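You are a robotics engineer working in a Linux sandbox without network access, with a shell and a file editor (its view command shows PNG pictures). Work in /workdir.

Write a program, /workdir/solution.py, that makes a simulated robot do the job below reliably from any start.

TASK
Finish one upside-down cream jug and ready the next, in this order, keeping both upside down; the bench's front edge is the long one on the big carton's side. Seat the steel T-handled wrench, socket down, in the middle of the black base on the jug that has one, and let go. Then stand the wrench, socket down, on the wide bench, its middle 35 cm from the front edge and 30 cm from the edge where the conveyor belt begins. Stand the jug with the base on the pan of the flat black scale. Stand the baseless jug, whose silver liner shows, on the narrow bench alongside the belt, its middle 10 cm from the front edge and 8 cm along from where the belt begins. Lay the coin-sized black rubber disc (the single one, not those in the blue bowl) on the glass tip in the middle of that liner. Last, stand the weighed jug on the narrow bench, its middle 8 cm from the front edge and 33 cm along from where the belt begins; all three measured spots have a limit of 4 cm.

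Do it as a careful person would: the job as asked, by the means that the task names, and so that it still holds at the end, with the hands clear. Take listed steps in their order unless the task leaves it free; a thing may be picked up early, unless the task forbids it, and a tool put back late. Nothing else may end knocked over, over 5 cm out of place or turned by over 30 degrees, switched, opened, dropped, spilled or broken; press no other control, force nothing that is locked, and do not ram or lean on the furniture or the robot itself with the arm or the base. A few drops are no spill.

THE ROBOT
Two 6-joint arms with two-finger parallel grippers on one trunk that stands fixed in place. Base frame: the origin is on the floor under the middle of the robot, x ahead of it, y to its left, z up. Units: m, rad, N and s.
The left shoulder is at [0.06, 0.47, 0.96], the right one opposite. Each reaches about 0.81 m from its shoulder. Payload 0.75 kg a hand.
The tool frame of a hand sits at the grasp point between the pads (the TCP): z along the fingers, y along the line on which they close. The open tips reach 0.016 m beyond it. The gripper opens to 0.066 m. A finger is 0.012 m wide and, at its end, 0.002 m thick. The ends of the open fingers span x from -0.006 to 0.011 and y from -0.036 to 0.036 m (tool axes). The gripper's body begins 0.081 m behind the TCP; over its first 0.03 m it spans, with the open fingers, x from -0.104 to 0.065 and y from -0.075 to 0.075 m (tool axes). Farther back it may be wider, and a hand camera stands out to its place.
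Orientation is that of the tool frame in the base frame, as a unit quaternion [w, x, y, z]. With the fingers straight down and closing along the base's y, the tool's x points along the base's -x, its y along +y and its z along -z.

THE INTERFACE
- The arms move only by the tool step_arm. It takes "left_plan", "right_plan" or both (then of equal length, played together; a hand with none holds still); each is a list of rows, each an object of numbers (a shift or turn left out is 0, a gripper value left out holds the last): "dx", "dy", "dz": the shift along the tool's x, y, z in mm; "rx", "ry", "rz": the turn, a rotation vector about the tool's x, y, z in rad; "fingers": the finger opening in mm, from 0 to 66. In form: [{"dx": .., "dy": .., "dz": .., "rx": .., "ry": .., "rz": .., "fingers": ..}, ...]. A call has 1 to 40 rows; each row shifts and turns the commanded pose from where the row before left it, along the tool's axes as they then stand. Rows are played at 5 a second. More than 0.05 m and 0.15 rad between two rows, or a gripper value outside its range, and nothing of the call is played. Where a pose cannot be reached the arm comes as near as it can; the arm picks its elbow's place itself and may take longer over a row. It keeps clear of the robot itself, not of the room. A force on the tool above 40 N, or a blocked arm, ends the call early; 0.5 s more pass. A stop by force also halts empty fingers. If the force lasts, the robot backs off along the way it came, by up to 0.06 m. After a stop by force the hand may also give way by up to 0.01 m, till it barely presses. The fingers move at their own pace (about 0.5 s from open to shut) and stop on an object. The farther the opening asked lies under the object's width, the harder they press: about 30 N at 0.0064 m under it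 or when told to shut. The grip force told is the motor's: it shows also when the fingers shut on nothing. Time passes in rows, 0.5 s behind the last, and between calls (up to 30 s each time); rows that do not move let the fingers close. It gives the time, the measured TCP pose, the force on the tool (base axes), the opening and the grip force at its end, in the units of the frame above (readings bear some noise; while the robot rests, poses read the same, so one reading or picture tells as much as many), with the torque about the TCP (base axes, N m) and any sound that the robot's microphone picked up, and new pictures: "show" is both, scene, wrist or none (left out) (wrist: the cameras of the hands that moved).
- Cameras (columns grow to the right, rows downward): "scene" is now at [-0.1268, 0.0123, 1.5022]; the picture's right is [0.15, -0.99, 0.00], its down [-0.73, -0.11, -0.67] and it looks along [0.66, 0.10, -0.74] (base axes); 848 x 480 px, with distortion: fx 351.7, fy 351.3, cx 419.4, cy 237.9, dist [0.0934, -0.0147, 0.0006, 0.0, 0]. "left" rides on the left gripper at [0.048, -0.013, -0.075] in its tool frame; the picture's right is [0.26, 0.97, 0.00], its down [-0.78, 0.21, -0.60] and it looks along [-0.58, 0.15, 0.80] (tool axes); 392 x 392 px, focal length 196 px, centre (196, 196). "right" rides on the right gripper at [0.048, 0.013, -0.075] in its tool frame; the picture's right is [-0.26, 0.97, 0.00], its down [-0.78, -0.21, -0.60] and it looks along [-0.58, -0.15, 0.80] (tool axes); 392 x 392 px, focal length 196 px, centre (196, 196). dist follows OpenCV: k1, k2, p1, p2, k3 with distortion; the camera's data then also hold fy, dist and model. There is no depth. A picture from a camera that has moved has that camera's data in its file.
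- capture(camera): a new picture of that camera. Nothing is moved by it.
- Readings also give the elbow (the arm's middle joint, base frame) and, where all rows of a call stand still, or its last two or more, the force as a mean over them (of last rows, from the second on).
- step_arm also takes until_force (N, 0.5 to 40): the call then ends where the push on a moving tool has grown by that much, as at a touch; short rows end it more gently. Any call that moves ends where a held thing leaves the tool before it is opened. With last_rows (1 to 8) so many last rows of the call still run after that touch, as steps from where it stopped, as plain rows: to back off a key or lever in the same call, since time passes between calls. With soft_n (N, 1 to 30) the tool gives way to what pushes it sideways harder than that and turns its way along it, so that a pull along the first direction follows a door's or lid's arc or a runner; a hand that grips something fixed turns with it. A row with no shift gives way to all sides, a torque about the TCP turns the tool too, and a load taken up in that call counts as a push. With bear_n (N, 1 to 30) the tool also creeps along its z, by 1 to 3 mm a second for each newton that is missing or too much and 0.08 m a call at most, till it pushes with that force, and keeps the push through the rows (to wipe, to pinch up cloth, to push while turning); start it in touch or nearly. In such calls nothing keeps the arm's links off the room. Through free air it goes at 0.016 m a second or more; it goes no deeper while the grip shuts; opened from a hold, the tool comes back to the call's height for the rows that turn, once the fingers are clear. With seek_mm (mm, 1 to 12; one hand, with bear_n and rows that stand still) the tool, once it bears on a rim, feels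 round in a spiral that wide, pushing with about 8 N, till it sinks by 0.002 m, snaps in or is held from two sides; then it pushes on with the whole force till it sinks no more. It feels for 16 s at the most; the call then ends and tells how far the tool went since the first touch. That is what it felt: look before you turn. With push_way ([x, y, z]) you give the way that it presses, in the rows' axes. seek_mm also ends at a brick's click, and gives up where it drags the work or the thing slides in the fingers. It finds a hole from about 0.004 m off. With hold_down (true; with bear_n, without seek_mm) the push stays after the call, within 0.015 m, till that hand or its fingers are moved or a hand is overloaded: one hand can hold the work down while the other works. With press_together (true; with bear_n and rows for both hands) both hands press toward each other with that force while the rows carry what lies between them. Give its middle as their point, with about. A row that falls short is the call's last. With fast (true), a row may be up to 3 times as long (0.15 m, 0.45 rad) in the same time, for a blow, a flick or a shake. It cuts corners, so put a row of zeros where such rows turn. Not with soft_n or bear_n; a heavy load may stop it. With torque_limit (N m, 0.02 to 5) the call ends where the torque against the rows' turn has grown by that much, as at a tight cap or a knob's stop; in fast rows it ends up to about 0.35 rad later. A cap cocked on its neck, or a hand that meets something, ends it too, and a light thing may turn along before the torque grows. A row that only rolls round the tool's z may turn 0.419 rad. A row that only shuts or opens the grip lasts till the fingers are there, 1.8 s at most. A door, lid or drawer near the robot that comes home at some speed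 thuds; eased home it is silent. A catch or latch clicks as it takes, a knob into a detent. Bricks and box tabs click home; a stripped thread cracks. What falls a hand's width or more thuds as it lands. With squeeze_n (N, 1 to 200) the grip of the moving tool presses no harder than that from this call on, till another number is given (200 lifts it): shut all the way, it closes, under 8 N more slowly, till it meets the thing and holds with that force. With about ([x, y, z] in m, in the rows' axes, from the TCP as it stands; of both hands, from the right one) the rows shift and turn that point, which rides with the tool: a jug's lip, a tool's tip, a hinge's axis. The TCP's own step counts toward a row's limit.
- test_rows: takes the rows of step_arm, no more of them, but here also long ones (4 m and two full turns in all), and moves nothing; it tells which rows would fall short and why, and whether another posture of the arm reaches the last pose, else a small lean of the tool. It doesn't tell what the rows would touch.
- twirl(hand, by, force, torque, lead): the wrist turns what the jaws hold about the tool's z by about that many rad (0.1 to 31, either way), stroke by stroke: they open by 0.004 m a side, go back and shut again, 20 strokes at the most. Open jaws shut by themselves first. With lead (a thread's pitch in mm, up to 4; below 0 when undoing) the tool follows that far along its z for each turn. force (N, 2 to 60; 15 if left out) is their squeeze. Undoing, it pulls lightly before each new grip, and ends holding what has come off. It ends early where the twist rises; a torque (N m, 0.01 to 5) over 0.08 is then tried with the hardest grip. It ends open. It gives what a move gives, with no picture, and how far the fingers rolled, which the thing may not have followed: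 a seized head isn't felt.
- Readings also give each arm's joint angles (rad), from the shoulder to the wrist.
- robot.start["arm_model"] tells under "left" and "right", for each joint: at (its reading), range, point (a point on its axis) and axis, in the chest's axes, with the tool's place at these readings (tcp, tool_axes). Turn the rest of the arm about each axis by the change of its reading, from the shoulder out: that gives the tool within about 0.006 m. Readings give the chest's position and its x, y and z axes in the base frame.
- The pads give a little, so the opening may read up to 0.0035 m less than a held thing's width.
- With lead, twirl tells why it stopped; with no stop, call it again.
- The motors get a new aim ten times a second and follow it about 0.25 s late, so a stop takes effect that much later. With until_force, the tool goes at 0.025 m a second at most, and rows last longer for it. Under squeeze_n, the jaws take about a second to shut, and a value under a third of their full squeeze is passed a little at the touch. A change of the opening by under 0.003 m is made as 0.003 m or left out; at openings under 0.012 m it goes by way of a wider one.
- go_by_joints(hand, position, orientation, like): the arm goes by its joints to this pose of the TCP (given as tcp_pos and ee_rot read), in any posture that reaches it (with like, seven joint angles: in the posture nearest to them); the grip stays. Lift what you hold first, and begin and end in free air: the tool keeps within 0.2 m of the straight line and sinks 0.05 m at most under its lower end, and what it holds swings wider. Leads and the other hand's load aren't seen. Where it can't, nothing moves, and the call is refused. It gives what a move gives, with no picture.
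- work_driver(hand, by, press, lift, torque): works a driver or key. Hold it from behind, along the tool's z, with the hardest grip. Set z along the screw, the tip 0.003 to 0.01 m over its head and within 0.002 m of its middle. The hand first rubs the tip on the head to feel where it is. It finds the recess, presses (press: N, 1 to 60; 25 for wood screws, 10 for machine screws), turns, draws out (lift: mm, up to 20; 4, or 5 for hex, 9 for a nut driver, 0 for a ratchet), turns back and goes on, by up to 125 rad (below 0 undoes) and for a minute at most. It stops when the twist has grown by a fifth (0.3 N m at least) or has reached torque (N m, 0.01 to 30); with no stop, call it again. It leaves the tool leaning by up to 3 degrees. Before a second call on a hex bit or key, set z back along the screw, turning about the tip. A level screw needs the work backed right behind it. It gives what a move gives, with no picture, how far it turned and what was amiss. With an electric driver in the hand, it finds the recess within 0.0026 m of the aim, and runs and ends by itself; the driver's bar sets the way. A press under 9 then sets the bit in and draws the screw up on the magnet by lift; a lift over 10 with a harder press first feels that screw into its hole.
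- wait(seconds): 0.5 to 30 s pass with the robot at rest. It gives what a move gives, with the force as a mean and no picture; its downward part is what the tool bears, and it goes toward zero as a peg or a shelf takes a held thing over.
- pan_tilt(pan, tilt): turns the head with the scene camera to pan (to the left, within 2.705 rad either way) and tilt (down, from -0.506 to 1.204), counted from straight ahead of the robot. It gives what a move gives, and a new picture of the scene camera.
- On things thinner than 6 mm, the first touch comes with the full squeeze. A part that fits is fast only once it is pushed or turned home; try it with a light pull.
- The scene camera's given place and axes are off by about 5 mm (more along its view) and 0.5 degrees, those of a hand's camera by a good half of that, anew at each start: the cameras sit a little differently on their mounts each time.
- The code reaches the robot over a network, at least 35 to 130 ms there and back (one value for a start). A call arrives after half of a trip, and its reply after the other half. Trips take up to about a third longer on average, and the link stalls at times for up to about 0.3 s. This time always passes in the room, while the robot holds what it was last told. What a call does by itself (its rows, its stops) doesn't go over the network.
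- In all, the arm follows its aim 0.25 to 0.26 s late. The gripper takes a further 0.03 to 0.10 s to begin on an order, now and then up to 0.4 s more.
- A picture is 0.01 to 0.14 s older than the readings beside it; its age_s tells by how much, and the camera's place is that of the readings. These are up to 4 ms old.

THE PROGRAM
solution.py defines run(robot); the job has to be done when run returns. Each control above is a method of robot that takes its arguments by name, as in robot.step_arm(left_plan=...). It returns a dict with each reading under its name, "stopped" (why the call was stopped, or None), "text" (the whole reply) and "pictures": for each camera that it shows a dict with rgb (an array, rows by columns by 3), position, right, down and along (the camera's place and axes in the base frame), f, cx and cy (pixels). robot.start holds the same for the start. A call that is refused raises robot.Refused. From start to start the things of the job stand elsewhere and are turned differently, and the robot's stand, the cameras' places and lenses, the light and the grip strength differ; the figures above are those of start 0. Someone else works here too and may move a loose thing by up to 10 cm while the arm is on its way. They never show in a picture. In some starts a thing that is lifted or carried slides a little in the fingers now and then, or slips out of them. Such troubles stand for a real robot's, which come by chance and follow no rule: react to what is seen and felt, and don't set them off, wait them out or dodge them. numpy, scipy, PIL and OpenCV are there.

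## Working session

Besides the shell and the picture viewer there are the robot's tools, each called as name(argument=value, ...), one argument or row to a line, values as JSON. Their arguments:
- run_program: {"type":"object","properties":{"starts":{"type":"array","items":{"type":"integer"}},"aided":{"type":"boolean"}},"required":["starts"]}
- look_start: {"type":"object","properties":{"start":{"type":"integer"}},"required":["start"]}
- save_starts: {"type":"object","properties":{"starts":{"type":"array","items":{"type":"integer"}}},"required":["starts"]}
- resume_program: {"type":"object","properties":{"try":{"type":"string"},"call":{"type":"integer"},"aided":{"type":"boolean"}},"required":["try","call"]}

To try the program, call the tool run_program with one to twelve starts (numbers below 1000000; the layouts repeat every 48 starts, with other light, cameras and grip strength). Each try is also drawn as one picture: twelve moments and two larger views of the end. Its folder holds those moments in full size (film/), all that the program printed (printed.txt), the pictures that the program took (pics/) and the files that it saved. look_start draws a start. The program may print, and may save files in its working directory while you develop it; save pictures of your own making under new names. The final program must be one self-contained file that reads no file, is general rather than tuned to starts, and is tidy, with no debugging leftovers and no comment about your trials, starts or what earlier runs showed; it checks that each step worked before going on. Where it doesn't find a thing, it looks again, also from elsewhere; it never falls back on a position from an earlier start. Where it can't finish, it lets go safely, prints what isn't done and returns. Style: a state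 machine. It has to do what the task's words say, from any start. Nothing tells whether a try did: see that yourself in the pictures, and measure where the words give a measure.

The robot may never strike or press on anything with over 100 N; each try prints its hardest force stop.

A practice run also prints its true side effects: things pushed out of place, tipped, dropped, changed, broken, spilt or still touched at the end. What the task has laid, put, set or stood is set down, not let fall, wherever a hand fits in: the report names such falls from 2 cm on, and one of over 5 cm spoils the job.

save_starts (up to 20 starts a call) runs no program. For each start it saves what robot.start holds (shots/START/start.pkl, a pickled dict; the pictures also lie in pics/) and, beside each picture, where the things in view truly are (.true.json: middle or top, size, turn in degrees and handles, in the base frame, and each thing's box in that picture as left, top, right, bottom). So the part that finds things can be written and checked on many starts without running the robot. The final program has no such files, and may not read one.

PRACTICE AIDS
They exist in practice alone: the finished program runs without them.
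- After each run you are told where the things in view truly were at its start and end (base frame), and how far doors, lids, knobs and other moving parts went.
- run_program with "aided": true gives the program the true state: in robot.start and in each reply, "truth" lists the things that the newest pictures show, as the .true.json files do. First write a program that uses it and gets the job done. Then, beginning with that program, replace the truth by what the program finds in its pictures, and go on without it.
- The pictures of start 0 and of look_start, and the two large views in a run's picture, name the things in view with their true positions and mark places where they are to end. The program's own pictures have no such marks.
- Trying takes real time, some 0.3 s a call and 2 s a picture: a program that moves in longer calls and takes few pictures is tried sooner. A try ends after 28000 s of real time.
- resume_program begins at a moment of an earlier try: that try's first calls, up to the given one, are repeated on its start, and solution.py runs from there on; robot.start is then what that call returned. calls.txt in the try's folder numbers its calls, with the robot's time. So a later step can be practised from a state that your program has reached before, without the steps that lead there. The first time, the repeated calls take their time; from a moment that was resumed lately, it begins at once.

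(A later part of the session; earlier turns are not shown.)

```bash
cd /workdir && cat src/p4*.py src/p5*.py
```

```text
# ---------------------------------------------------------------- ways of holding the things

class Hold(NamedTuple):
    tool: Pose       # in the thing's frame
    opening: float   # of the fingers on the way in and out
    widths: tuple    # least and most that they may read when shut on it
    cost: float
    force: float = 200.0


class Load(NamedTuple):
    name: str
    shape: Shape
    hold: Hold
    pose: Pose       # in the tool's frame
    origin: Pose     # where it was taken
    width: float     # of the fingers on it
    sag: np.ndarray  # of the arm without it


def backed(tool, distance):
    return tool.shifted(-distance * tool.R[:, 2])


def pinch(point, yaw, lean, x=0.004):
    """Fingers down with their tips at the point: the tips' middle, or the place x on them."""
    tool = fingers_down(point, yaw, lean)
    return tool.shifted(-tool.R @ [x, 0.0, 0.016])


def wrench_holds():
    """On the rod: from above at its middle, or from the side next to the socket."""
    for yaw in (0.0, np.pi):
        for lean in (0.25, 0.35, 0.5):
            tool = fingers_down(Wrench.ROD_HEIGHT * UP, yaw, lean)
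            yield Hold(tool.shifted(-tool.R @ [0.002, 0.0, -0.005]), 0.03, (0.004, 0.012), 2 * abs(lean - 0.35))
        for side, slant, lean in grid([1, -1], np.linspace(-0.45, 0.45, 7), [1.0, 1.1, 1.2, 1.3]):
            rod, z = heading(yaw), fingers_down(np.zeros(3), yaw + side * np.pi / 2 + slant, lean).R[:, 2]
            y = unit(np.cross(rod, z))
            tool = Pose(0.055 * rod + Wrench.ROD_HEIGHT * UP + 0.003 * z, np.column_stack([np.cross(y, z), y, z]))
            yield Hold(tool, 0.04, (0.004, 0.012), 2 + 2 * abs(slant) + 6 * abs(1.2 - lean))


def rim_holds(radius, depth, azimuths, opening, widths):
    """Across a ring or a wall, the fingers leaning along it."""
    for azimuth, side, lean in grid(azimuths, [1, -1], [0.0, 0.15, 0.3, 0.45, 0.6]):
        tool = pinch(radius * heading(azimuth) + depth * UP, azimuth + side * np.pi / 2, lean)
        yield Hold(tool, opening, widths, 10 * (lean - 0.1) ** 2)


def disc_holds():
    """Lightly across its rim, for the rubber gives, with the tips' lower corners beside its middle."""
    for yaw, lean in grid(np.arange(24) * np.pi / 12, [0.1, 0.2, 0.3, 0.45, 0.6]):
        yield Hold(pinch(np.zeros(3), yaw, lean, 0.008), 0.042, (0.019, 0.031), 12 * (lean - 0.22) ** 2, 5.0)


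HOLDS = {
    "wrench": list(wrench_holds()),
    "based": list(rim_holds(0.048, BasedJug.SEAT + 0.003, [np.pi / 4 + k * np.pi / 2 + d for k in range(4)
                                                             for d in (-0.3, 0.0, 0.3)], 0.044, (0.017, 0.027))),
    "baseless": list(rim_holds(0.074, Jug.top - 0.03, np.arange(1, 16) * np.pi / 8, 0.036, (0.0012, 0.008))),
    "disc": list(disc_holds()),
}


# ---------------------------------------------------------------- looking and handling

SHAPES = {"based": BasedJug(), "baseless": BaselessJug(), "stack": Stack(), "wrench": Wrench(), "disc": Disc(),
          "scale": Scale()}
JUG_OF = {"wrench": "based", "disc": "baseless"}
BENCH_HEIGHT = 0.72
GAZES = [(0.0, 0.8), (0.25, 0.7), (-0.25, 0.9)]
LOOKOUTS = [("right", 0.22, -0.3), ("right", 0.2, -0.12), ("right", 0.2, -0.48), ("left", 0.25, 0.1), ("left", 0.3, 0.32)]
# For the left hand: x, y, z, yaw and lean of poses that put the fingers before various backgrounds.
BACKDROPS = [(0.38, 0.3, 1.16, -0.5, 0.2), (0.38, 0.5, 1.2, 0.0, 1.05), (0.28, 0.52, 1.15, 0.0, 0.1),
             (0.4, 0.35, 1.16, 0.5, 0.2), (0.38, 0.5, 1.2, -0.4, 0.9), (0.42, 0.25, 1.16, -1.0, 0.4)]
HEAD_SPREAD = [0.02, 0.02, 0.015, 0.005, 0.005, 0.1]
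HAND_SPREAD = [0.02, 0.02, 0.015, 0.04, 0.04, 0.06]
CLOSE_SPREAD = [0.006, 0.006, 0.004, 0.012, 0.012, 0.01]


class Cell:
    """The robot at the bench: where the things are, and how they are found, taken and set down.

    Poses are kept as the head's camera finds them; each arm adds its own offset."""

    def __init__(self, robot):
        self.link = Link(robot)
        self.arms = {hand: Arm(self.link, hand) for hand in SIDE}
        self.bench = None
        self.things = {}           # the poses of those that no hand holds
        self.riding = {}           # the poses, in its frame, of those that were seen to lie on a jug
        self.false_leads = []      # names and poses of things that a hand did not find there
        self.tried_holds = []

    def holder(self, name):
        return next((arm for arm in self.arms.values() if arm.load and arm.load.name == name), None)

    def on_jug(self, name):
        return name in self.things and self.things[name].p[2] > BENCH_HEIGHT + 0.1

    def pan(self):
        return self.things["scale"] @ upright(Scale.middle + Scale.top * UP)

    # ---- the head's camera

    def head_views(self):
        """Pictures from one gaze after another, each brought in line with the bench."""
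        for pan, tilt in GAZES:
            view = View(self.link.call("pan_tilt", pan=pan, tilt=tilt)["pictures"]["scene"])
            near = self.bench or upright((0.33, 0.0, BENCH_HEIGHT))
            extent = (0.03, 0.03, 0.0) if self.bench else (0.2, 0.32, 0.0)
            seen = find(view, Bench(), near, extent, [0.02, 0.02, 0.0005, 0.002, 0.002, 0.05])
            if seen:
                self.bench = self.bench or upright(seen.pose.p, seen.pose.yaw())
                view.pose = self.bench @ upright(seen.pose.p, seen.pose.yaw()).inverse() @ view.pose
                yield view

    def unblocked(self, view, name, pose, offset=0.0):
        """The view less the things that may hide the named one at the pose, and less its lookalikes."""
        def distance(key, at):
            return length(at.put(SHAPES[key].top * UP) - view.pose.p)

        others = [(key, at.shifted(offset)) for key, at in self.things.items() if key != name]
        hiding = [(SHAPES[key], at) for key, at in others
                  if at.p[2] + SHAPES[key].top > pose.p[2] + 0.05 and distance(key, at) < distance(name, pose)]
        leads = [at.shifted(offset) for key, at in self.false_leads if key == name]
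        lookalikes = [(SHAPES[name], at) for at in leads if sum(length(at.p - other.p) < 0.02 for other in leads) > 1]
        return view.without(*hiding, *lookalikes)

    def spot_in(self, view, name, near, extent, swing):
        """The pose of a thing in the head's picture, slid along the line of sight to the height of near."""
        shape, view = SHAPES[name], self.unblocked(view, name, near)
        seen = find(view, shape, near, (*extent, 0), HEAD_SPREAD, swing, 5 if extent[0] > 0.1 else 2)
        if not seen or seen.share < 0.55:
            return None
        middle, eye = seen.pose.put(shape.top / 2 * UP), view.pose.p
        middle = eye + (middle - eye) * (near.p[2] + shape.top / 2 - eye[2]) / (middle[2] - eye[2])
        if any(SHAPES[key].gap(at.local(middle)) < -0.025 for key, at in self.things.items() if key != name):
            return None
        return upright(middle - shape.top / 2 * UP, seen.pose.yaw())

    def spot(self, view, name):
        """Looks where the thing was left, and then all over the bench."""
        places = [(self.things[name], (0.03, 0.03), 0.2)] if name in self.things and not self.on_jug(name) else []
        if name == "wrench" and "based" in self.things:
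            places.append((self.things["based"].shifted(BasedJug.SEAT * UP), (0.02, 0.02), np.pi))
        if name == "based" and "scale" in self.things:
            places.append((self.pan(), (0.04, 0.04), np.pi))
        places.append((self.bench @ upright((0.24, 0.0, 0.0)), (0.24, 0.48 if name == "disc" else 0.56), np.pi))
        for place in places:
            pose = self.spot_in(view, name, *place)
            if pose:
                self.things[name] = pose
                return True
        return False

    def survey(self, *needed):
        """Finds the tall things and the needed ones anew; what the head misses, the hands look for."""
        self.park()
        missing = [name for name in SHAPES if (name in needed or SHAPES[name].top > 0.05)
                   and not self.holder(name) and name not in self.riding]
        for view in self.head_views():
            missing = [name for name in missing if not self.spot(view, name)]
            if not set(missing) & set(needed):
                break
        if not self.bench:
            raise Trouble("the bench is not in sight")
        for name in set(missing) & set(needed):
            self.hunt(name)
        for name, pose in self.riding.items():
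            self.things[name] = self.things[JUG_OF[name]] @ pose

    # ---- the hands' cameras

    def calibrate(self, arm):
        """Measures the camera's mount against the fingers, which show best in a blend of several pictures."""
        pictures, sightings, side = [arm.picture()], [], SIDE[arm.hand]
        stated = arm.read_pose().inverse() @ camera_of(pictures[0])
        for x, y, z, yaw, lean in BACKDROPS:
            self.travel(arm, fingers_down((x, y * side, z), yaw * side, lean))
            newest = arm.picture()
            sightings += [find_fingers([newest, *others], stated, arm.width())
                          for count in range(3) for others in combinations(pictures, count)]
            pictures.append(newest)
            best = max(sightings, key=Sighting.merit)
            if best.share > 0.9:
                break
        if best.share < 0.7:
            raise Trouble(f"the {arm.hand} camera does not show the fingers")
        arm.mount = best.pose.inverse() @ stated

    def vantage(self, arm, tool, point, distance):
        """A pose like the tool's from which the point shows above the fingers."""
        toward, options = unit(np.cross(tool.R[:, 2], (point - arm.shoulder) * [1, 1, 0])), []
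        for lean, share in grid([0.0, 0.15, 0.3, 0.45], [1.0, 0.85, 0.7]):
            R = turn(lean * toward) @ tool.R
            pose = Pose(point - R @ (arm.mount.p + share * distance * np.array([-0.17, 0.0, 1.0])), R)
            cost = arm.strain(pose) + 4 * lean + 8 * (1 - share)
            if cost < 12 and self.room(arm, arm.solve(pose)) > 0.015:
                options.append((-cost, pose))
        return leading(options, 1)[0] if options else backed(tool, 0.09)

    def hunt(self, name):
        """Looks for a thing from above, from one place after another."""
        for hand, *place in LOOKOUTS:
            arm = self.arms[hand]
            near = (self.bench @ upright((*place, 0.0))).shifted(arm.offset)
            self.park(but=arm)
            self.travel(arm, self.vantage(arm, fingers_down(near.p, -0.3 * SIDE[hand], 0.15), near.p, 0.46))
            view = self.unblocked(arm.look(), name, near, arm.offset)
            seen = find(view, SHAPES[name], near, (0.15, 0.15, 0), HAND_SPREAD, np.pi, 5)
            if seen and seen.share > 0.55:
                pose = seen.pose if name == "disc" else arm.level(seen.pose)
                self.things[name] = upright((*(pose.p - arm.offset)[:2], BENCH_HEIGHT), pose.yaw())
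                return
        self.false_leads.clear()
        raise Trouble(f"the {name} is not to be found")

    def measure(self, arm, name, extent, view=None):
        """The pose of a thing as this hand finds it, up to extent from where it is thought to be.

        What lies on a jug is measured together with that jug."""
        view = self.unblocked(view or arm.look(), name, self.things[name].shifted(arm.offset), arm.offset)
        if arm.load:
            view = view.without((arm.load.shape, arm.tool() @ arm.load.pose))
        if name not in self.riding:
            return self.locate(arm, name, SHAPES[name], extent, view)
        shape = WrenchedJug(self.riding[name]) if name == "wrench" else BaselessJug()
        pose = self.locate(arm, JUG_OF[name], shape, extent, view) @ self.riding[name]
        self.things[name] = pose.shifted(-arm.offset)
        return pose

    def locate(self, arm, name, shape, extent, view):
        """Finds an upright thing in a hand's picture and corrects that arm's offset; from afar also its skew."""
        near, far = self.things[name].shifted(arm.offset), extent > 0.02
        levelling, spread = far and name != "disc", np.array(HAND_SPREAD if far else CLOSE_SPREAD)
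        if not isinstance(shape, Jug):
            spread[3:] = np.maximum(spread[3:], [0.04, 0.04, 0.05])
        extents = (extent, extent, 0.018 if levelling else min(extent, 0.01))
        seen = find(view, shape, near, extents, spread, 0.12 * far, 3 if far else 2, 0.07 * levelling)
        if not seen:
            self.false_leads += [(name, self.things[name])] * (far and name == "disc")
            raise Trouble(f"the {name} is not where it was")
        pose = arm.level(seen.pose) if levelling else seen.pose.turned(-seen.pose.tilt(), seen.pose.put(shape.top * UP))
        arm.offset = pose.p - self.things[name].p
        self.things[name] = upright(self.things[name].p, pose.yaw())
        return pose

    def check_load(self, arm, view=None):
        """Makes sure that the hand still holds its load, and measures how that sits in the fingers."""
        if not arm.holds():
            raise Trouble(f"the {arm.load.name} has slipped from the fingers")
        shape = arm.load.shape
        seen = find_held(view or arm.look(), shape, arm.tool(), arm.tool() @ arm.load.pose)
        if seen.share > max(0.55, shape.least_share) and seen.count >= 15:
            arm.load = arm.load._replace(pose=arm.tool().inverse() @ seen.pose)

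    # ---- getting about

    def clearance(self, points, but=None):
        rooms = [SHAPES[name].room(pose.local(points)).min() for name, pose in self.things.items() if name != but]
        return min([*rooms, points[:, 2].min() - BENCH_HEIGHT + 0.01])

    def room(self, arm, q):
        """The least distance of the arm, its fingers and its load from the things and the bench."""
        tool = arm.tool(q)
        points = [arm.body(q), tool.put(grid([0.004], [-0.04, 0.0, 0.04], [0.016, -0.03]))]
        if arm.load:
            points.append((tool @ arm.load.pose).put(arm.load.shape.skin()))
        return self.clearance(np.vstack(points) - arm.offset)

    def raised(self, arm, q, height, least):
        """Joint angles with the tool lifted to a height, and drawn in by least or as far as the reach needs."""
        tool = arm.tool(q)
        inward = unit((arm.shoulder - tool.p) * [1, 1, 0])
        for d in np.arange(least, 0.26, 0.02) if height > tool.p[2] else ():
            high = arm.solve(tool.shifted((height - tool.p[2]) * UP + d * inward), q)
            if margin(high) > 0.06 and arm.stretch(high) < (max(0.54, arm.stretch(q) - 0.005) if arm.load else 0.57):
                return high
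        return q

    def travel(self, arm, goal, then=None):
        """Goes to a pose in free air, over the things if they are in the way, in a posture that suits the next."""
        start, end, routes = arm.joints(), arm.solve(goal, arm.solve(then or goal)), []
        if margin(end) < 0.01:
            raise Trouble(f"the {arm.hand} arm cannot reach {np.round(goal.p, 2)}")
        low = max(arm.tool().p[2], goal.p[2]) + 0.03
        heights = [(0, 0), (0, low), (low, low), (0, HIGH), (HIGH, 0), (HIGH, HIGH), (HIGH + 0.08, HIGH + 0.08)]
        for (out, home), inward in product(heights, (0.0, 0.06, 0.12)):
            stops = [start, self.raised(arm, start, out, inward), self.raised(arm, end, home, inward), end]
            path = [start] + [q for a, b in zip(stops, stops[1:]) if a is not b
                              for q in arm.swung(a, b, 0.16 if arm.load else 0.25)]
            rooms, places = np.array([self.room(arm, q) for q in path]), np.array([arm.tool(q).p for q in path])
            from_ends = [rooms[k] - 0.004 + 0.15 * length(places - places[k]) for k in (0, -1)]
            routes.append(((np.minimum(np.minimum(*from_ends), 0.035) - rooms).max(), len(routes), path[1:]))
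            if routes[-1][0] <= 0:
                break
        lack, _, path = min(routes)
        if lack > 0.02:
            raise Trouble(f"the {arm.hand} arm has no free way")
        arm.swing(path, fingers=WIDE_OPEN if not arm.load and rooms[0] > 0.01 else None)

    def park(self, but=None):
        for arm in self.arms.values():
            rest = fingers_down((0.28, 0.52 * SIDE[arm.hand], 1.15), 0.0, 0.1)
            if arm.load:
                rest = Pose(rest.p, turn(wrap(-bearing(-arm.tool().R[:, 0])) * UP) @ arm.tool().R)
            if arm is not but and length(arm.tool().p - rest.p) > 0.04:
                self.travel(arm, rest)

    # ---- taking and setting down

    def choose(self, name, goals):
        """The arm, hold and goal that suit best, or None. The goals come as (pose, cost)."""
        pose, options = self.things[name], []
        for arm in self.arms.values():
            tried = [hold.tool for *who, hold in self.tried_holds if who == [arm, name]]
            for hold in HOLDS[name]:
                tool = pose.shifted(arm.offset) @ hold.tool
                cost = hold.cost + arm.strain(tool)
                if cost < 14:
                    cost += 0.3 * arm.strain(backed(tool, 0.07)) + 0.3 * arm.strain(tool.shifted(0.04 * UP))
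                if cost < 14:
                    cost += sum(length(turn_of(other.R.T @ hold.tool.R)) < 0.3 for other in tried)
                    options.append((cost + self.crowding(arm, tool, name), arm, hold))
        best, choice = 28.0, None
        for cost, arm, hold in sorted(options, key=lambda option: option[0]):
            for goal, extra in goals:
                if cost + extra < best:
                    total = cost + extra + self.placing_cost(arm, goal.shifted(arm.offset) @ hold.tool, name, best - cost - extra)
                    if total < best:
                        best, choice = total, (arm, hold, goal)
        return choice

    def placing_cost(self, arm, tool, name, enough=np.inf):
        cost = arm.strain(tool) + 0.3 * arm.strain(tool.shifted(0.04 * UP))
        return cost + 0.3 * arm.strain(backed(tool, 0.06)) + self.crowding(arm, tool, name) if cost < enough else cost

    def crowding(self, arm, tool, name):
        room = self.clearance(arm.body(arm.solve(tool)) - arm.offset, name)
        return np.inf if room < 0.006 else 100 * max(0.035 - room, 0)

    def take(self, arm, name, hold):
        shape, pose = SHAPES[name], self.things[name].shifted(arm.offset)
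        self.tried_holds.append((arm, name, hold))
        self.park(but=arm)
        distance = 0.27 if isinstance(shape, Jug) else 0.22
        self.travel(arm, self.vantage(arm, pose @ hold.tool, pose.put(shape.top * UP), distance))
        pose = self.measure(arm, name, 0.04)
        self.travel(arm, backed(pose @ hold.tool, 0.06), then=pose @ hold.tool)
        pose = self.measure(arm, name, 0.012)
        arm.move(backed(pose @ hold.tool, 0.04), fingers=hold.opening)
        if name == "disc":
            pose = self.straddle_disc(arm, hold)
        else:
            arm.settle(backed(pose @ hold.tool, 0.04), 0.003)
            arm.move(backed(pose @ hold.tool, 0.008), speed=0.05)
            arm.settle(pose @ hold.tool, 0.002)
            arm.relax()
        held = arm.tool().inverse() @ pose
        width = arm.grip(0.0, hold.force)
        if not hold.widths[0] <= width <= hold.widths[1]:
            raise Trouble(f"the fingers did not shut on the {name} as they should")
        held = held.shifted((hold.tool.inverse().p - held.p) * LEFT + (name == "disc") * 0.0012 * held.R[:, 2])
        arm.load = Load(name, shape.gripped(width, held.R[1]), hold, held, pose, width, arm.sag.copy())
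        self.things.pop(name)
        self.riding.pop(name, None)

    def straddle_disc(self, arm, hold):
        """Stands the open fingers' tips beside the disc, on what it lies on; gives the disc's pose."""
        pose = self.measure(arm, "disc", 0.008)
        for _ in range(4):
            arm.move((pose @ hold.tool).shifted(0.012 * UP), speed=0.04)
            arm.move((pose @ hold.tool).shifted(0.005 * UP), speed=0.03)
            arm.send([arm.aim.shifted(-0.007 * UP)])
            arm.relax()
            pose = self.measure(arm, "disc", 0.006)
            back, aside, _ = (pose @ hold.tool).local(arm.tool().p)
            if -0.003 < back < 0.002 and abs(aside) < 0.0025:
                break
        return pose

    def holding(self, arm, pose):
        """The tool's pose that puts the load at the given one."""
        return pose @ arm.load.pose.inverse()

    def lift(self, arm, height):
        origin = arm.load.origin
        arm.rise(height)
        self.check_load(arm)
        if isinstance(arm.load.shape, Jug):
            arm.move(self.holding(arm, upright(origin.p + height * UP, origin.yaw())), speed=0.05)

    def carry(self, arm, goal):
        """Takes the load to its goal and sets it down: a jug low over the bench, the others over what is in the way."""
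        goal = goal.shifted(arm.offset)
        if isinstance(arm.load.shape, Jug):
            self.glide(arm, goal, max(goal.p[2], arm.load.origin.p[2]) + 0.02)
        else:
            self.travel(arm, self.holding(arm, goal.shifted(0.04 * UP)), then=self.holding(arm, goal))
        for height in (0.02, 0.012):
            self.check_load(arm)
            arm.move(self.holding(arm, goal.shifted(height * UP)), speed=0.04)
        self.set_down(arm, 0.04)

    def glide(self, arm, goal, height):
        """Carries the load upright and in a straight line, at the given level of its foot."""
        start = arm.tool() @ arm.load.pose
        yaw, by = start.yaw(), wrap(goal.yaw() - start.yaw())
        way = [upright((*(start.p + (goal.p - start.p) * s)[:2], height), yaw + by * s) for s in np.linspace(0, 1, 6)[1:]]
        arm.move(*[self.holding(arm, pose) for pose in way], speed=0.08)

    def set_down(self, arm, most):
        if not arm.touch_down(0.008 if isinstance(arm.load.shape, Jug) else 0.005, most):
            raise Trouble(f"nothing is under the {arm.load.name}")
        self.release(arm)

    def unload(self, arm):
        """Notes the load as standing on what is under it: its jug, the scale or the bench."""
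        name, pose = arm.load.name, (arm.tool() @ arm.load.pose).shifted(-arm.offset)
        foot = np.r_[pose.p[:2], BENCH_HEIGHT]
        if name in JUG_OF and length((foot - self.things[JUG_OF[name]].p)[:2]) < Jug.RIM:
            foot[2] += SHAPES[JUG_OF[name]].SEAT
        elif "scale" in self.things and SHAPES["scale"].room(self.things["scale"].local(foot)) < 0:
            foot[2] += Scale.top
        self.things[name] = upright(foot, pose.yaw())
        arm.load, arm.sag = None, arm.load.sag

    def release(self, arm):
        """Opens the fingers and draws them back the way they came."""
        tool, opening = arm.tool(), arm.load.hold.opening
        self.unload(arm)
        arm.relax()
        arm.grip(opening)
        arm.move(backed(tool, 0.02), speed=0.04)
        with suppress(Trouble):
            arm.move(backed(tool, 0.06))
```

```bash
cd /workdir && cat src/p6*.py
```

```text
# ---------------------------------------------------------------- the job

SPOTS = {"wrench": (0.35, 0.30), "baseless": (0.10, -0.08), "based": (0.08, -0.33)}
SPOT_LIMIT, HEAD_ERROR = 0.04, 0.008
SPARE_SPOTS = grid([0.07, 0.15, 0.23], np.linspace(-0.33, 0.15, 7))
SEAT_LIMITS = {"wrench": (0.004, 0.003, 0.09), "disc": (0.003, 0.005, 0.2)}    # aside, too high, leaning
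MOST_TRIES = 12


class Job(Cell):
    """Each state looks whether its step is done. If so it names the next state, else it acts and looks again."""

    STEPS = {
        "prepare": "getting ready",
        "seat_wrench": "seating the wrench in the base",
        "stand_wrench": "standing the wrench on the wide bench",
        "weigh_jug": "standing the jug with the base on the scale",
        "stand_baseless": "standing the baseless jug on the narrow bench",
        "lay_disc": "laying the disc on the glass tip",
        "stand_weighed": "standing the weighed jug on the narrow bench",
        "look_over": "making sure that all still stands",
    }

    def __init__(self, robot):
        super().__init__(robot)
        self.weighed = False

    def run(self):
        state, tries = "prepare", dict.fromkeys(self.STEPS, 0)
        while state in self.STEPS and tries[state] < MOST_TRIES:
            tries[state] += 1
            try:
                state = getattr(self, state)()
                if not tries.get(state):
                    self.tried_holds.clear()
            except Trouble as trouble:
                print(f"Trouble while {self.STEPS[state]}: {trouble}.")
                self.let_go()
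        if state == "done":
            print("The job is done.")
        else:
            self.let_go()
            print("Not done: " + "; ".join(list(self.STEPS.values())[list(self.STEPS).index(state):]) + ".")

    # ---- the states

    def prepare(self):
        for arm in self.arms.values():
            if not arm.mount:
                self.calibrate(arm)
                self.park(but=self.arms["right"] if arm.hand == "left" else None)
        return "seat_wrench"

    def seat_wrench(self):
        if self.is_seated("wrench"):
            return "stand_wrench"
        self.survey("based", "wrench")
        jug, wrench = self.things["based"], self.things["wrench"]
        seats = [jug @ upright(BasedJug.SEAT * UP, np.pi / 4 + k * np.pi / 2) for k in range(4)]
        goals = [(seat, 0.3 * abs(wrap(seat.yaw() - wrench.yaw())) + self.onward_strain(seat)) for seat in seats]
        arm, seat = self.fetch("wrench", goals, 0.03)
        self.persist(self.insert, arm, jug.inverse() @ seat)
        return "seat_wrench"

    def stand_wrench(self):
        if self.on_jug("wrench") and "wrench" not in self.riding:
            self.inspect("wrench", afresh=True)
        self.survey("wrench")
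        if self.stands_on("wrench", self.spot_of("wrench")):
            return "weigh_jug"
        self.move_to("wrench", self.spot_of("wrench"), 0.028)
        return "stand_wrench"

    def weigh_jug(self):
        if not self.weighed:
            self.survey("based", "scale")
            self.weighed = self.stands_on("based", self.pan())
        if self.weighed:
            return "stand_baseless"
        self.move_to("based", self.pan(), 0.04, [self.spot_of("baseless").p])
        return "weigh_jug"

    def stand_baseless(self):
        self.survey("baseless")
        if self.stands_on("baseless", self.spot_of("baseless")):
            return "lay_disc"
        later = self.spot_of("based").p
        self.move_to("baseless", self.spot_of("baseless"), 0.022, [later, later + 0.07 * LEFT])
        return "stand_baseless"

    def lay_disc(self):
        if self.is_seated("disc"):
            return "stand_weighed"
        self.survey("baseless", "disc")
        jug = self.things["baseless"]
        goals = [(upright(jug.put(BaselessJug.SEAT * UP), yaw), 0.2 * abs(yaw)) for yaw in np.arange(-12, 12) * np.pi / 12]
        arm, seat = self.fetch("disc", goals, 0.03)
        self.persist(self.lay, arm, jug.inverse() @ seat)
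        return "lay_disc"

    def stand_weighed(self):
        self.survey("based")
        if self.stands_on("based", self.spot_of("based")):
            return "look_over"
        self.move_to("based", self.spot_of("based"), 0.02)
        return "stand_weighed"

    def look_over(self):
        self.survey(*SPOTS)
        for name, state in zip(SPOTS, ("stand_wrench", "stand_baseless", "stand_weighed")):
            if not self.stands_on(name, self.spot_of(name), slack=HEAD_ERROR):
                return state
        return "done"

    # ---- where things belong

    def spot_of(self, name):
        return self.bench @ upright((*SPOTS[name], 0.0))

    def middle_of(self, name, place):
        """The point of a thing that belongs over the place: on the pan, that is the jug's axis."""
        return SHAPES[name].middle if place.p[2] < BENCH_HEIGHT + 0.005 else np.zeros(3)

    def stands_on(self, name, place, slack=0.0):
        miss = self.things[name].put(self.middle_of(name, place)) - place.p
        return length(miss[:2]) < SPOT_LIMIT - HEAD_ERROR - length(SHAPES[name].middle) + slack and abs(miss[2]) < 0.05

    def goals(self, name, start, place, later=()):
        """The poses that put a thing on a place, with their costs in turning, crowding and blocking later places."""
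        shape, goals = SHAPES[name], []
        is_jug = isinstance(shape, Jug)
        for by in np.linspace(-1.8, 1.8, 19) if is_jug else np.arange(-12, 12) * np.pi / 12:
            goal = upright(place.p, start.yaw() + by) @ upright(-self.middle_of(name, place))
            way = [upright(start.p + (goal.p - start.p) * s, start.yaw() + by * s) for s in (0.25, 0.5, 0.75)] * is_jug
            room = min(self.clearance(pose.put(shape.skin()) + 0.045 * UP, name) for pose in [*way, goal])
            blocking = sum(max(0.13 - length((goal.put(0.13 * AHEAD) - point)[:2]), 0) for point in later)
            if room > 0.002:
                goals.append((goal, (0.6 if is_jug else 0.1) * abs(by) + 150 * max(0.025 - room, 0) + 20 * blocking))
        return goals

    def spare_goals(self, name, start):
        """The poses on free bench at which a thing may be left for a while, with their costs."""
        goals = []
        for inward, along in SPARE_SPOTS:
            place = self.bench @ upright((inward, along, 0.0))
            room = self.clearance(place.p + np.outer([0.2], UP), name)
            free = self.clearance(place.put(SHAPES[name].skin()) + 0.005 * UP, name) > 0.012
            if free and ("scale" in self.things or inward < 0.1) and length(place.p - start.p) > 0.05:
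                goals += [(goal, cost + 60 * max(0.12 - room, 0) + 4 * abs(along))
                          for goal, cost in self.goals(name, start, place)]
        return goals

    def onward_strain(self, seat):
        """How hard it would be for the left hand to take the wrench from this seat."""
        return min(6.0, *(self.arms["left"].strain(seat @ hold.tool) + hold.cost for hold in HOLDS["wrench"]))

    # ---- moving them

    def fetch(self, name, goals, height):
        """Takes and lifts a thing so that it can go to one of the goals; gives the arm and that goal."""
        choice = self.choose(name, goals)
        chosen = choice or self.choose(name, self.spare_goals(name, self.things[name]))
        if not chosen:
            raise Trouble(f"no hand can take the {name} where it has to go")
        arm, hold, goal = chosen
        self.take(arm, name, hold)
        self.lift(arm, height)
        if not choice:
            self.carry(arm, goal)
            raise Trouble(f"the {name} had to be set down elsewhere for a better hold")
        return arm, goal

    def move_to(self, name, place, height, later=()):
        self.persist(self.carry, *self.fetch(name, self.goals(name, self.things[name], place, later), height))

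    def persist(self, action, arm, target):
        """Tries an action with a load again while that is still held, after a new look at the things."""
        for _ in range(2):
            try:
                return action(arm, target)
            except Trouble as trouble:
                if not arm.holds():
                    raise
                print(f"Trouble with the {arm.load.name}: {trouble}.")
                arm.rise(0.02)
                if action != self.carry:
                    self.survey(JUG_OF[arm.load.name])
        return action(arm, target)

    def compare(self, arm, seat, extent=0.004):
        """Measures the load and its jug in one picture; gives the seat's pose, and the load's in the seat's frame."""
        view = arm.look()
        self.check_load(arm, view)
        seat = self.measure(arm, JUG_OF[arm.load.name], extent, view) @ seat
        return seat, seat.inverse() @ arm.tool() @ arm.load.pose

    def steer(self, arm, seat, height, speed=0.04):
        """Moves the load to a height over its seat, which is given in the jug's frame."""
        jug = self.things[JUG_OF[arm.load.name]].shifted(arm.offset)
        arm.move(self.holding(arm, jug @ seat @ upright(height * UP)), speed=speed)

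    def hover(self, arm, seat, height):
        """Steers the load by the camera till it hangs true over its seat; gives the way from there to the seat."""
        self.steer(arm, seat, height)
        for _ in range(7):
            place, miss = self.compare(arm, seat)
            way = place.R @ -miss.p
            if length(way + height * UP) > 0.005 or length(turn_of(miss.R)) > 0.035:
                self.steer(arm, seat, height)
            elif length(way[:2]) > 0.0011:
                arm.inch(way * [1, 1, 0])
            else:
                return way
        raise Trouble(f"the {arm.load.name} does not come to rest over its seat")

    def insert(self, arm, seat):
        """Steers the held wrench into the base and lets it go."""
        over = self.holding(arm, self.things["based"].shifted(arm.offset) @ seat @ upright(0.045 * UP))
        self.travel(arm, over.shifted(over.R @ [-0.012, 0.05 * SIDE[arm.hand], 0.0]), then=over)
        self.compare(arm, seat, 0.04)
        self.steer(arm, seat, 0.03, speed=0.06)
        for attempt in range(8):
            aim = seat @ upright(0.0008 * np.sqrt(attempt) * heading(2.4 * attempt))
            arm.inch(self.hover(arm, aim, BasedJug.LIP + 0.006) + 0.001 * UP)
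            _, miss = self.compare(arm, seat)
            if miss.p[2] + Wrench.OUTER * length(miss.tilt()) < BasedJug.LIP - 0.004:
                arm.touch_down(0.004, 0.012)
                return self.release(arm)
            arm.rise(0.01)
        raise Trouble("the wrench does not go into the base")

    def lay(self, arm, seat):
        """Steers the held disc onto the glass tip and lets it go."""
        jug = self.things["baseless"].shifted(arm.offset)
        tool = self.holding(arm, jug @ seat)
        self.travel(arm, self.vantage(arm, tool, jug.put(Jug.top * UP), 0.25), then=tool)
        self.compare(arm, seat, 0.04)
        self.steer(arm, seat, 0.045, speed=0.08)
        self.compare(arm, seat, 0.012)
        self.steer(arm, seat, 0.025)
        for _ in range(4):
            arm.inch(self.hover(arm, seat, BaselessJug.LIP + 0.007) + 0.001 * UP)
            _, miss = self.compare(arm, seat)
            if length(miss.p[:2]) < 0.0018 and miss.p[2] < 0.004 and length(miss.tilt()) < 0.12:
                break
            arm.rise(0.01)
        self.release(arm)

    def inspect(self, name, afresh):
        """Looks how a thing lies on its jug, from where the hand is or afresh; gives its pose in the seat's frame."""
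        under, height = JUG_OF[name], SHAPES[JUG_OF[name]].SEAT * UP
        self.riding.pop(name, None)
        if afresh:
            self.survey(under)
        point = self.things[under].put(height)
        arm = min(self.arms.values(), key=lambda arm: length((arm.shoulder if afresh else arm.tool().p) - point))
        if afresh:
            above = fingers_down(point, bearing(point - arm.shoulder), 0.2)
            self.travel(arm, self.vantage(arm, above, point + arm.offset, 0.18 if name == "disc" else 0.21))
        with suppress(Trouble):
            view = arm.look()
            jug = self.measure(arm, under, 0.04 if afresh else 0.012, view)
            seat = upright(jug.put(height), self.things[name].yaw())
            seen = find_resting(view, SHAPES[name], seat)
            if seen.share > 0.6 and seen.count > 35:
                self.riding[name], self.things[name] = jug.inverse() @ seen.pose, seen.pose.shifted(-arm.offset)
                return seat.inverse() @ seen.pose
        return None

    def is_seated(self, name):
        for afresh in (False, True):
            miss = self.on_jug(name) and self.inspect(name, afresh)
            if miss and np.all(np.array([length(miss.p[:2]), miss.p[2], length(miss.tilt())]) < SEAT_LIMITS[name]):
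                self.riding[name] = upright(self.riding[name].p - miss.p[2] * UP, self.riding[name].yaw())
                return True
        return False

    def let_go(self):
        """Sets down what a hand still holds, on free bench or else where it is, and frees the hands."""
        self.riding.clear()
        for arm in self.arms.values():
            for action in (self.put_aside, lambda arm: self.set_down(arm, 0.4)):
                if arm.holds():
                    with suppress(Trouble):
                        action(arm)
            with suppress(Trouble):
                if arm.load and not arm.holds():
                    self.unload(arm)
                if not arm.load and arm.tool().p[2] < HIGH:
                    arm.grip(max(arm.width(), 0.04))
                    arm.move(backed(arm.tool(), 0.05), speed=0.06)

    def put_aside(self, arm):
        name, origin = arm.load.name, arm.load.origin.shifted(-arm.offset)
        goals = self.spare_goals(name, (arm.tool() @ arm.load.pose).shifted(-arm.offset))
        if origin.p[2] < BENCH_HEIGHT + 0.05:
            goals.append((upright(origin.p, origin.yaw()), -5.0))
        costs = [(-cost - self.placing_cost(arm, self.holding(arm, goal.shifted(arm.offset)), name), goal) for goal, cost in goals]
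        for goal in leading(costs, 1):
            self.carry(arm, goal)


def run(robot):
    Job(robot).run()
```

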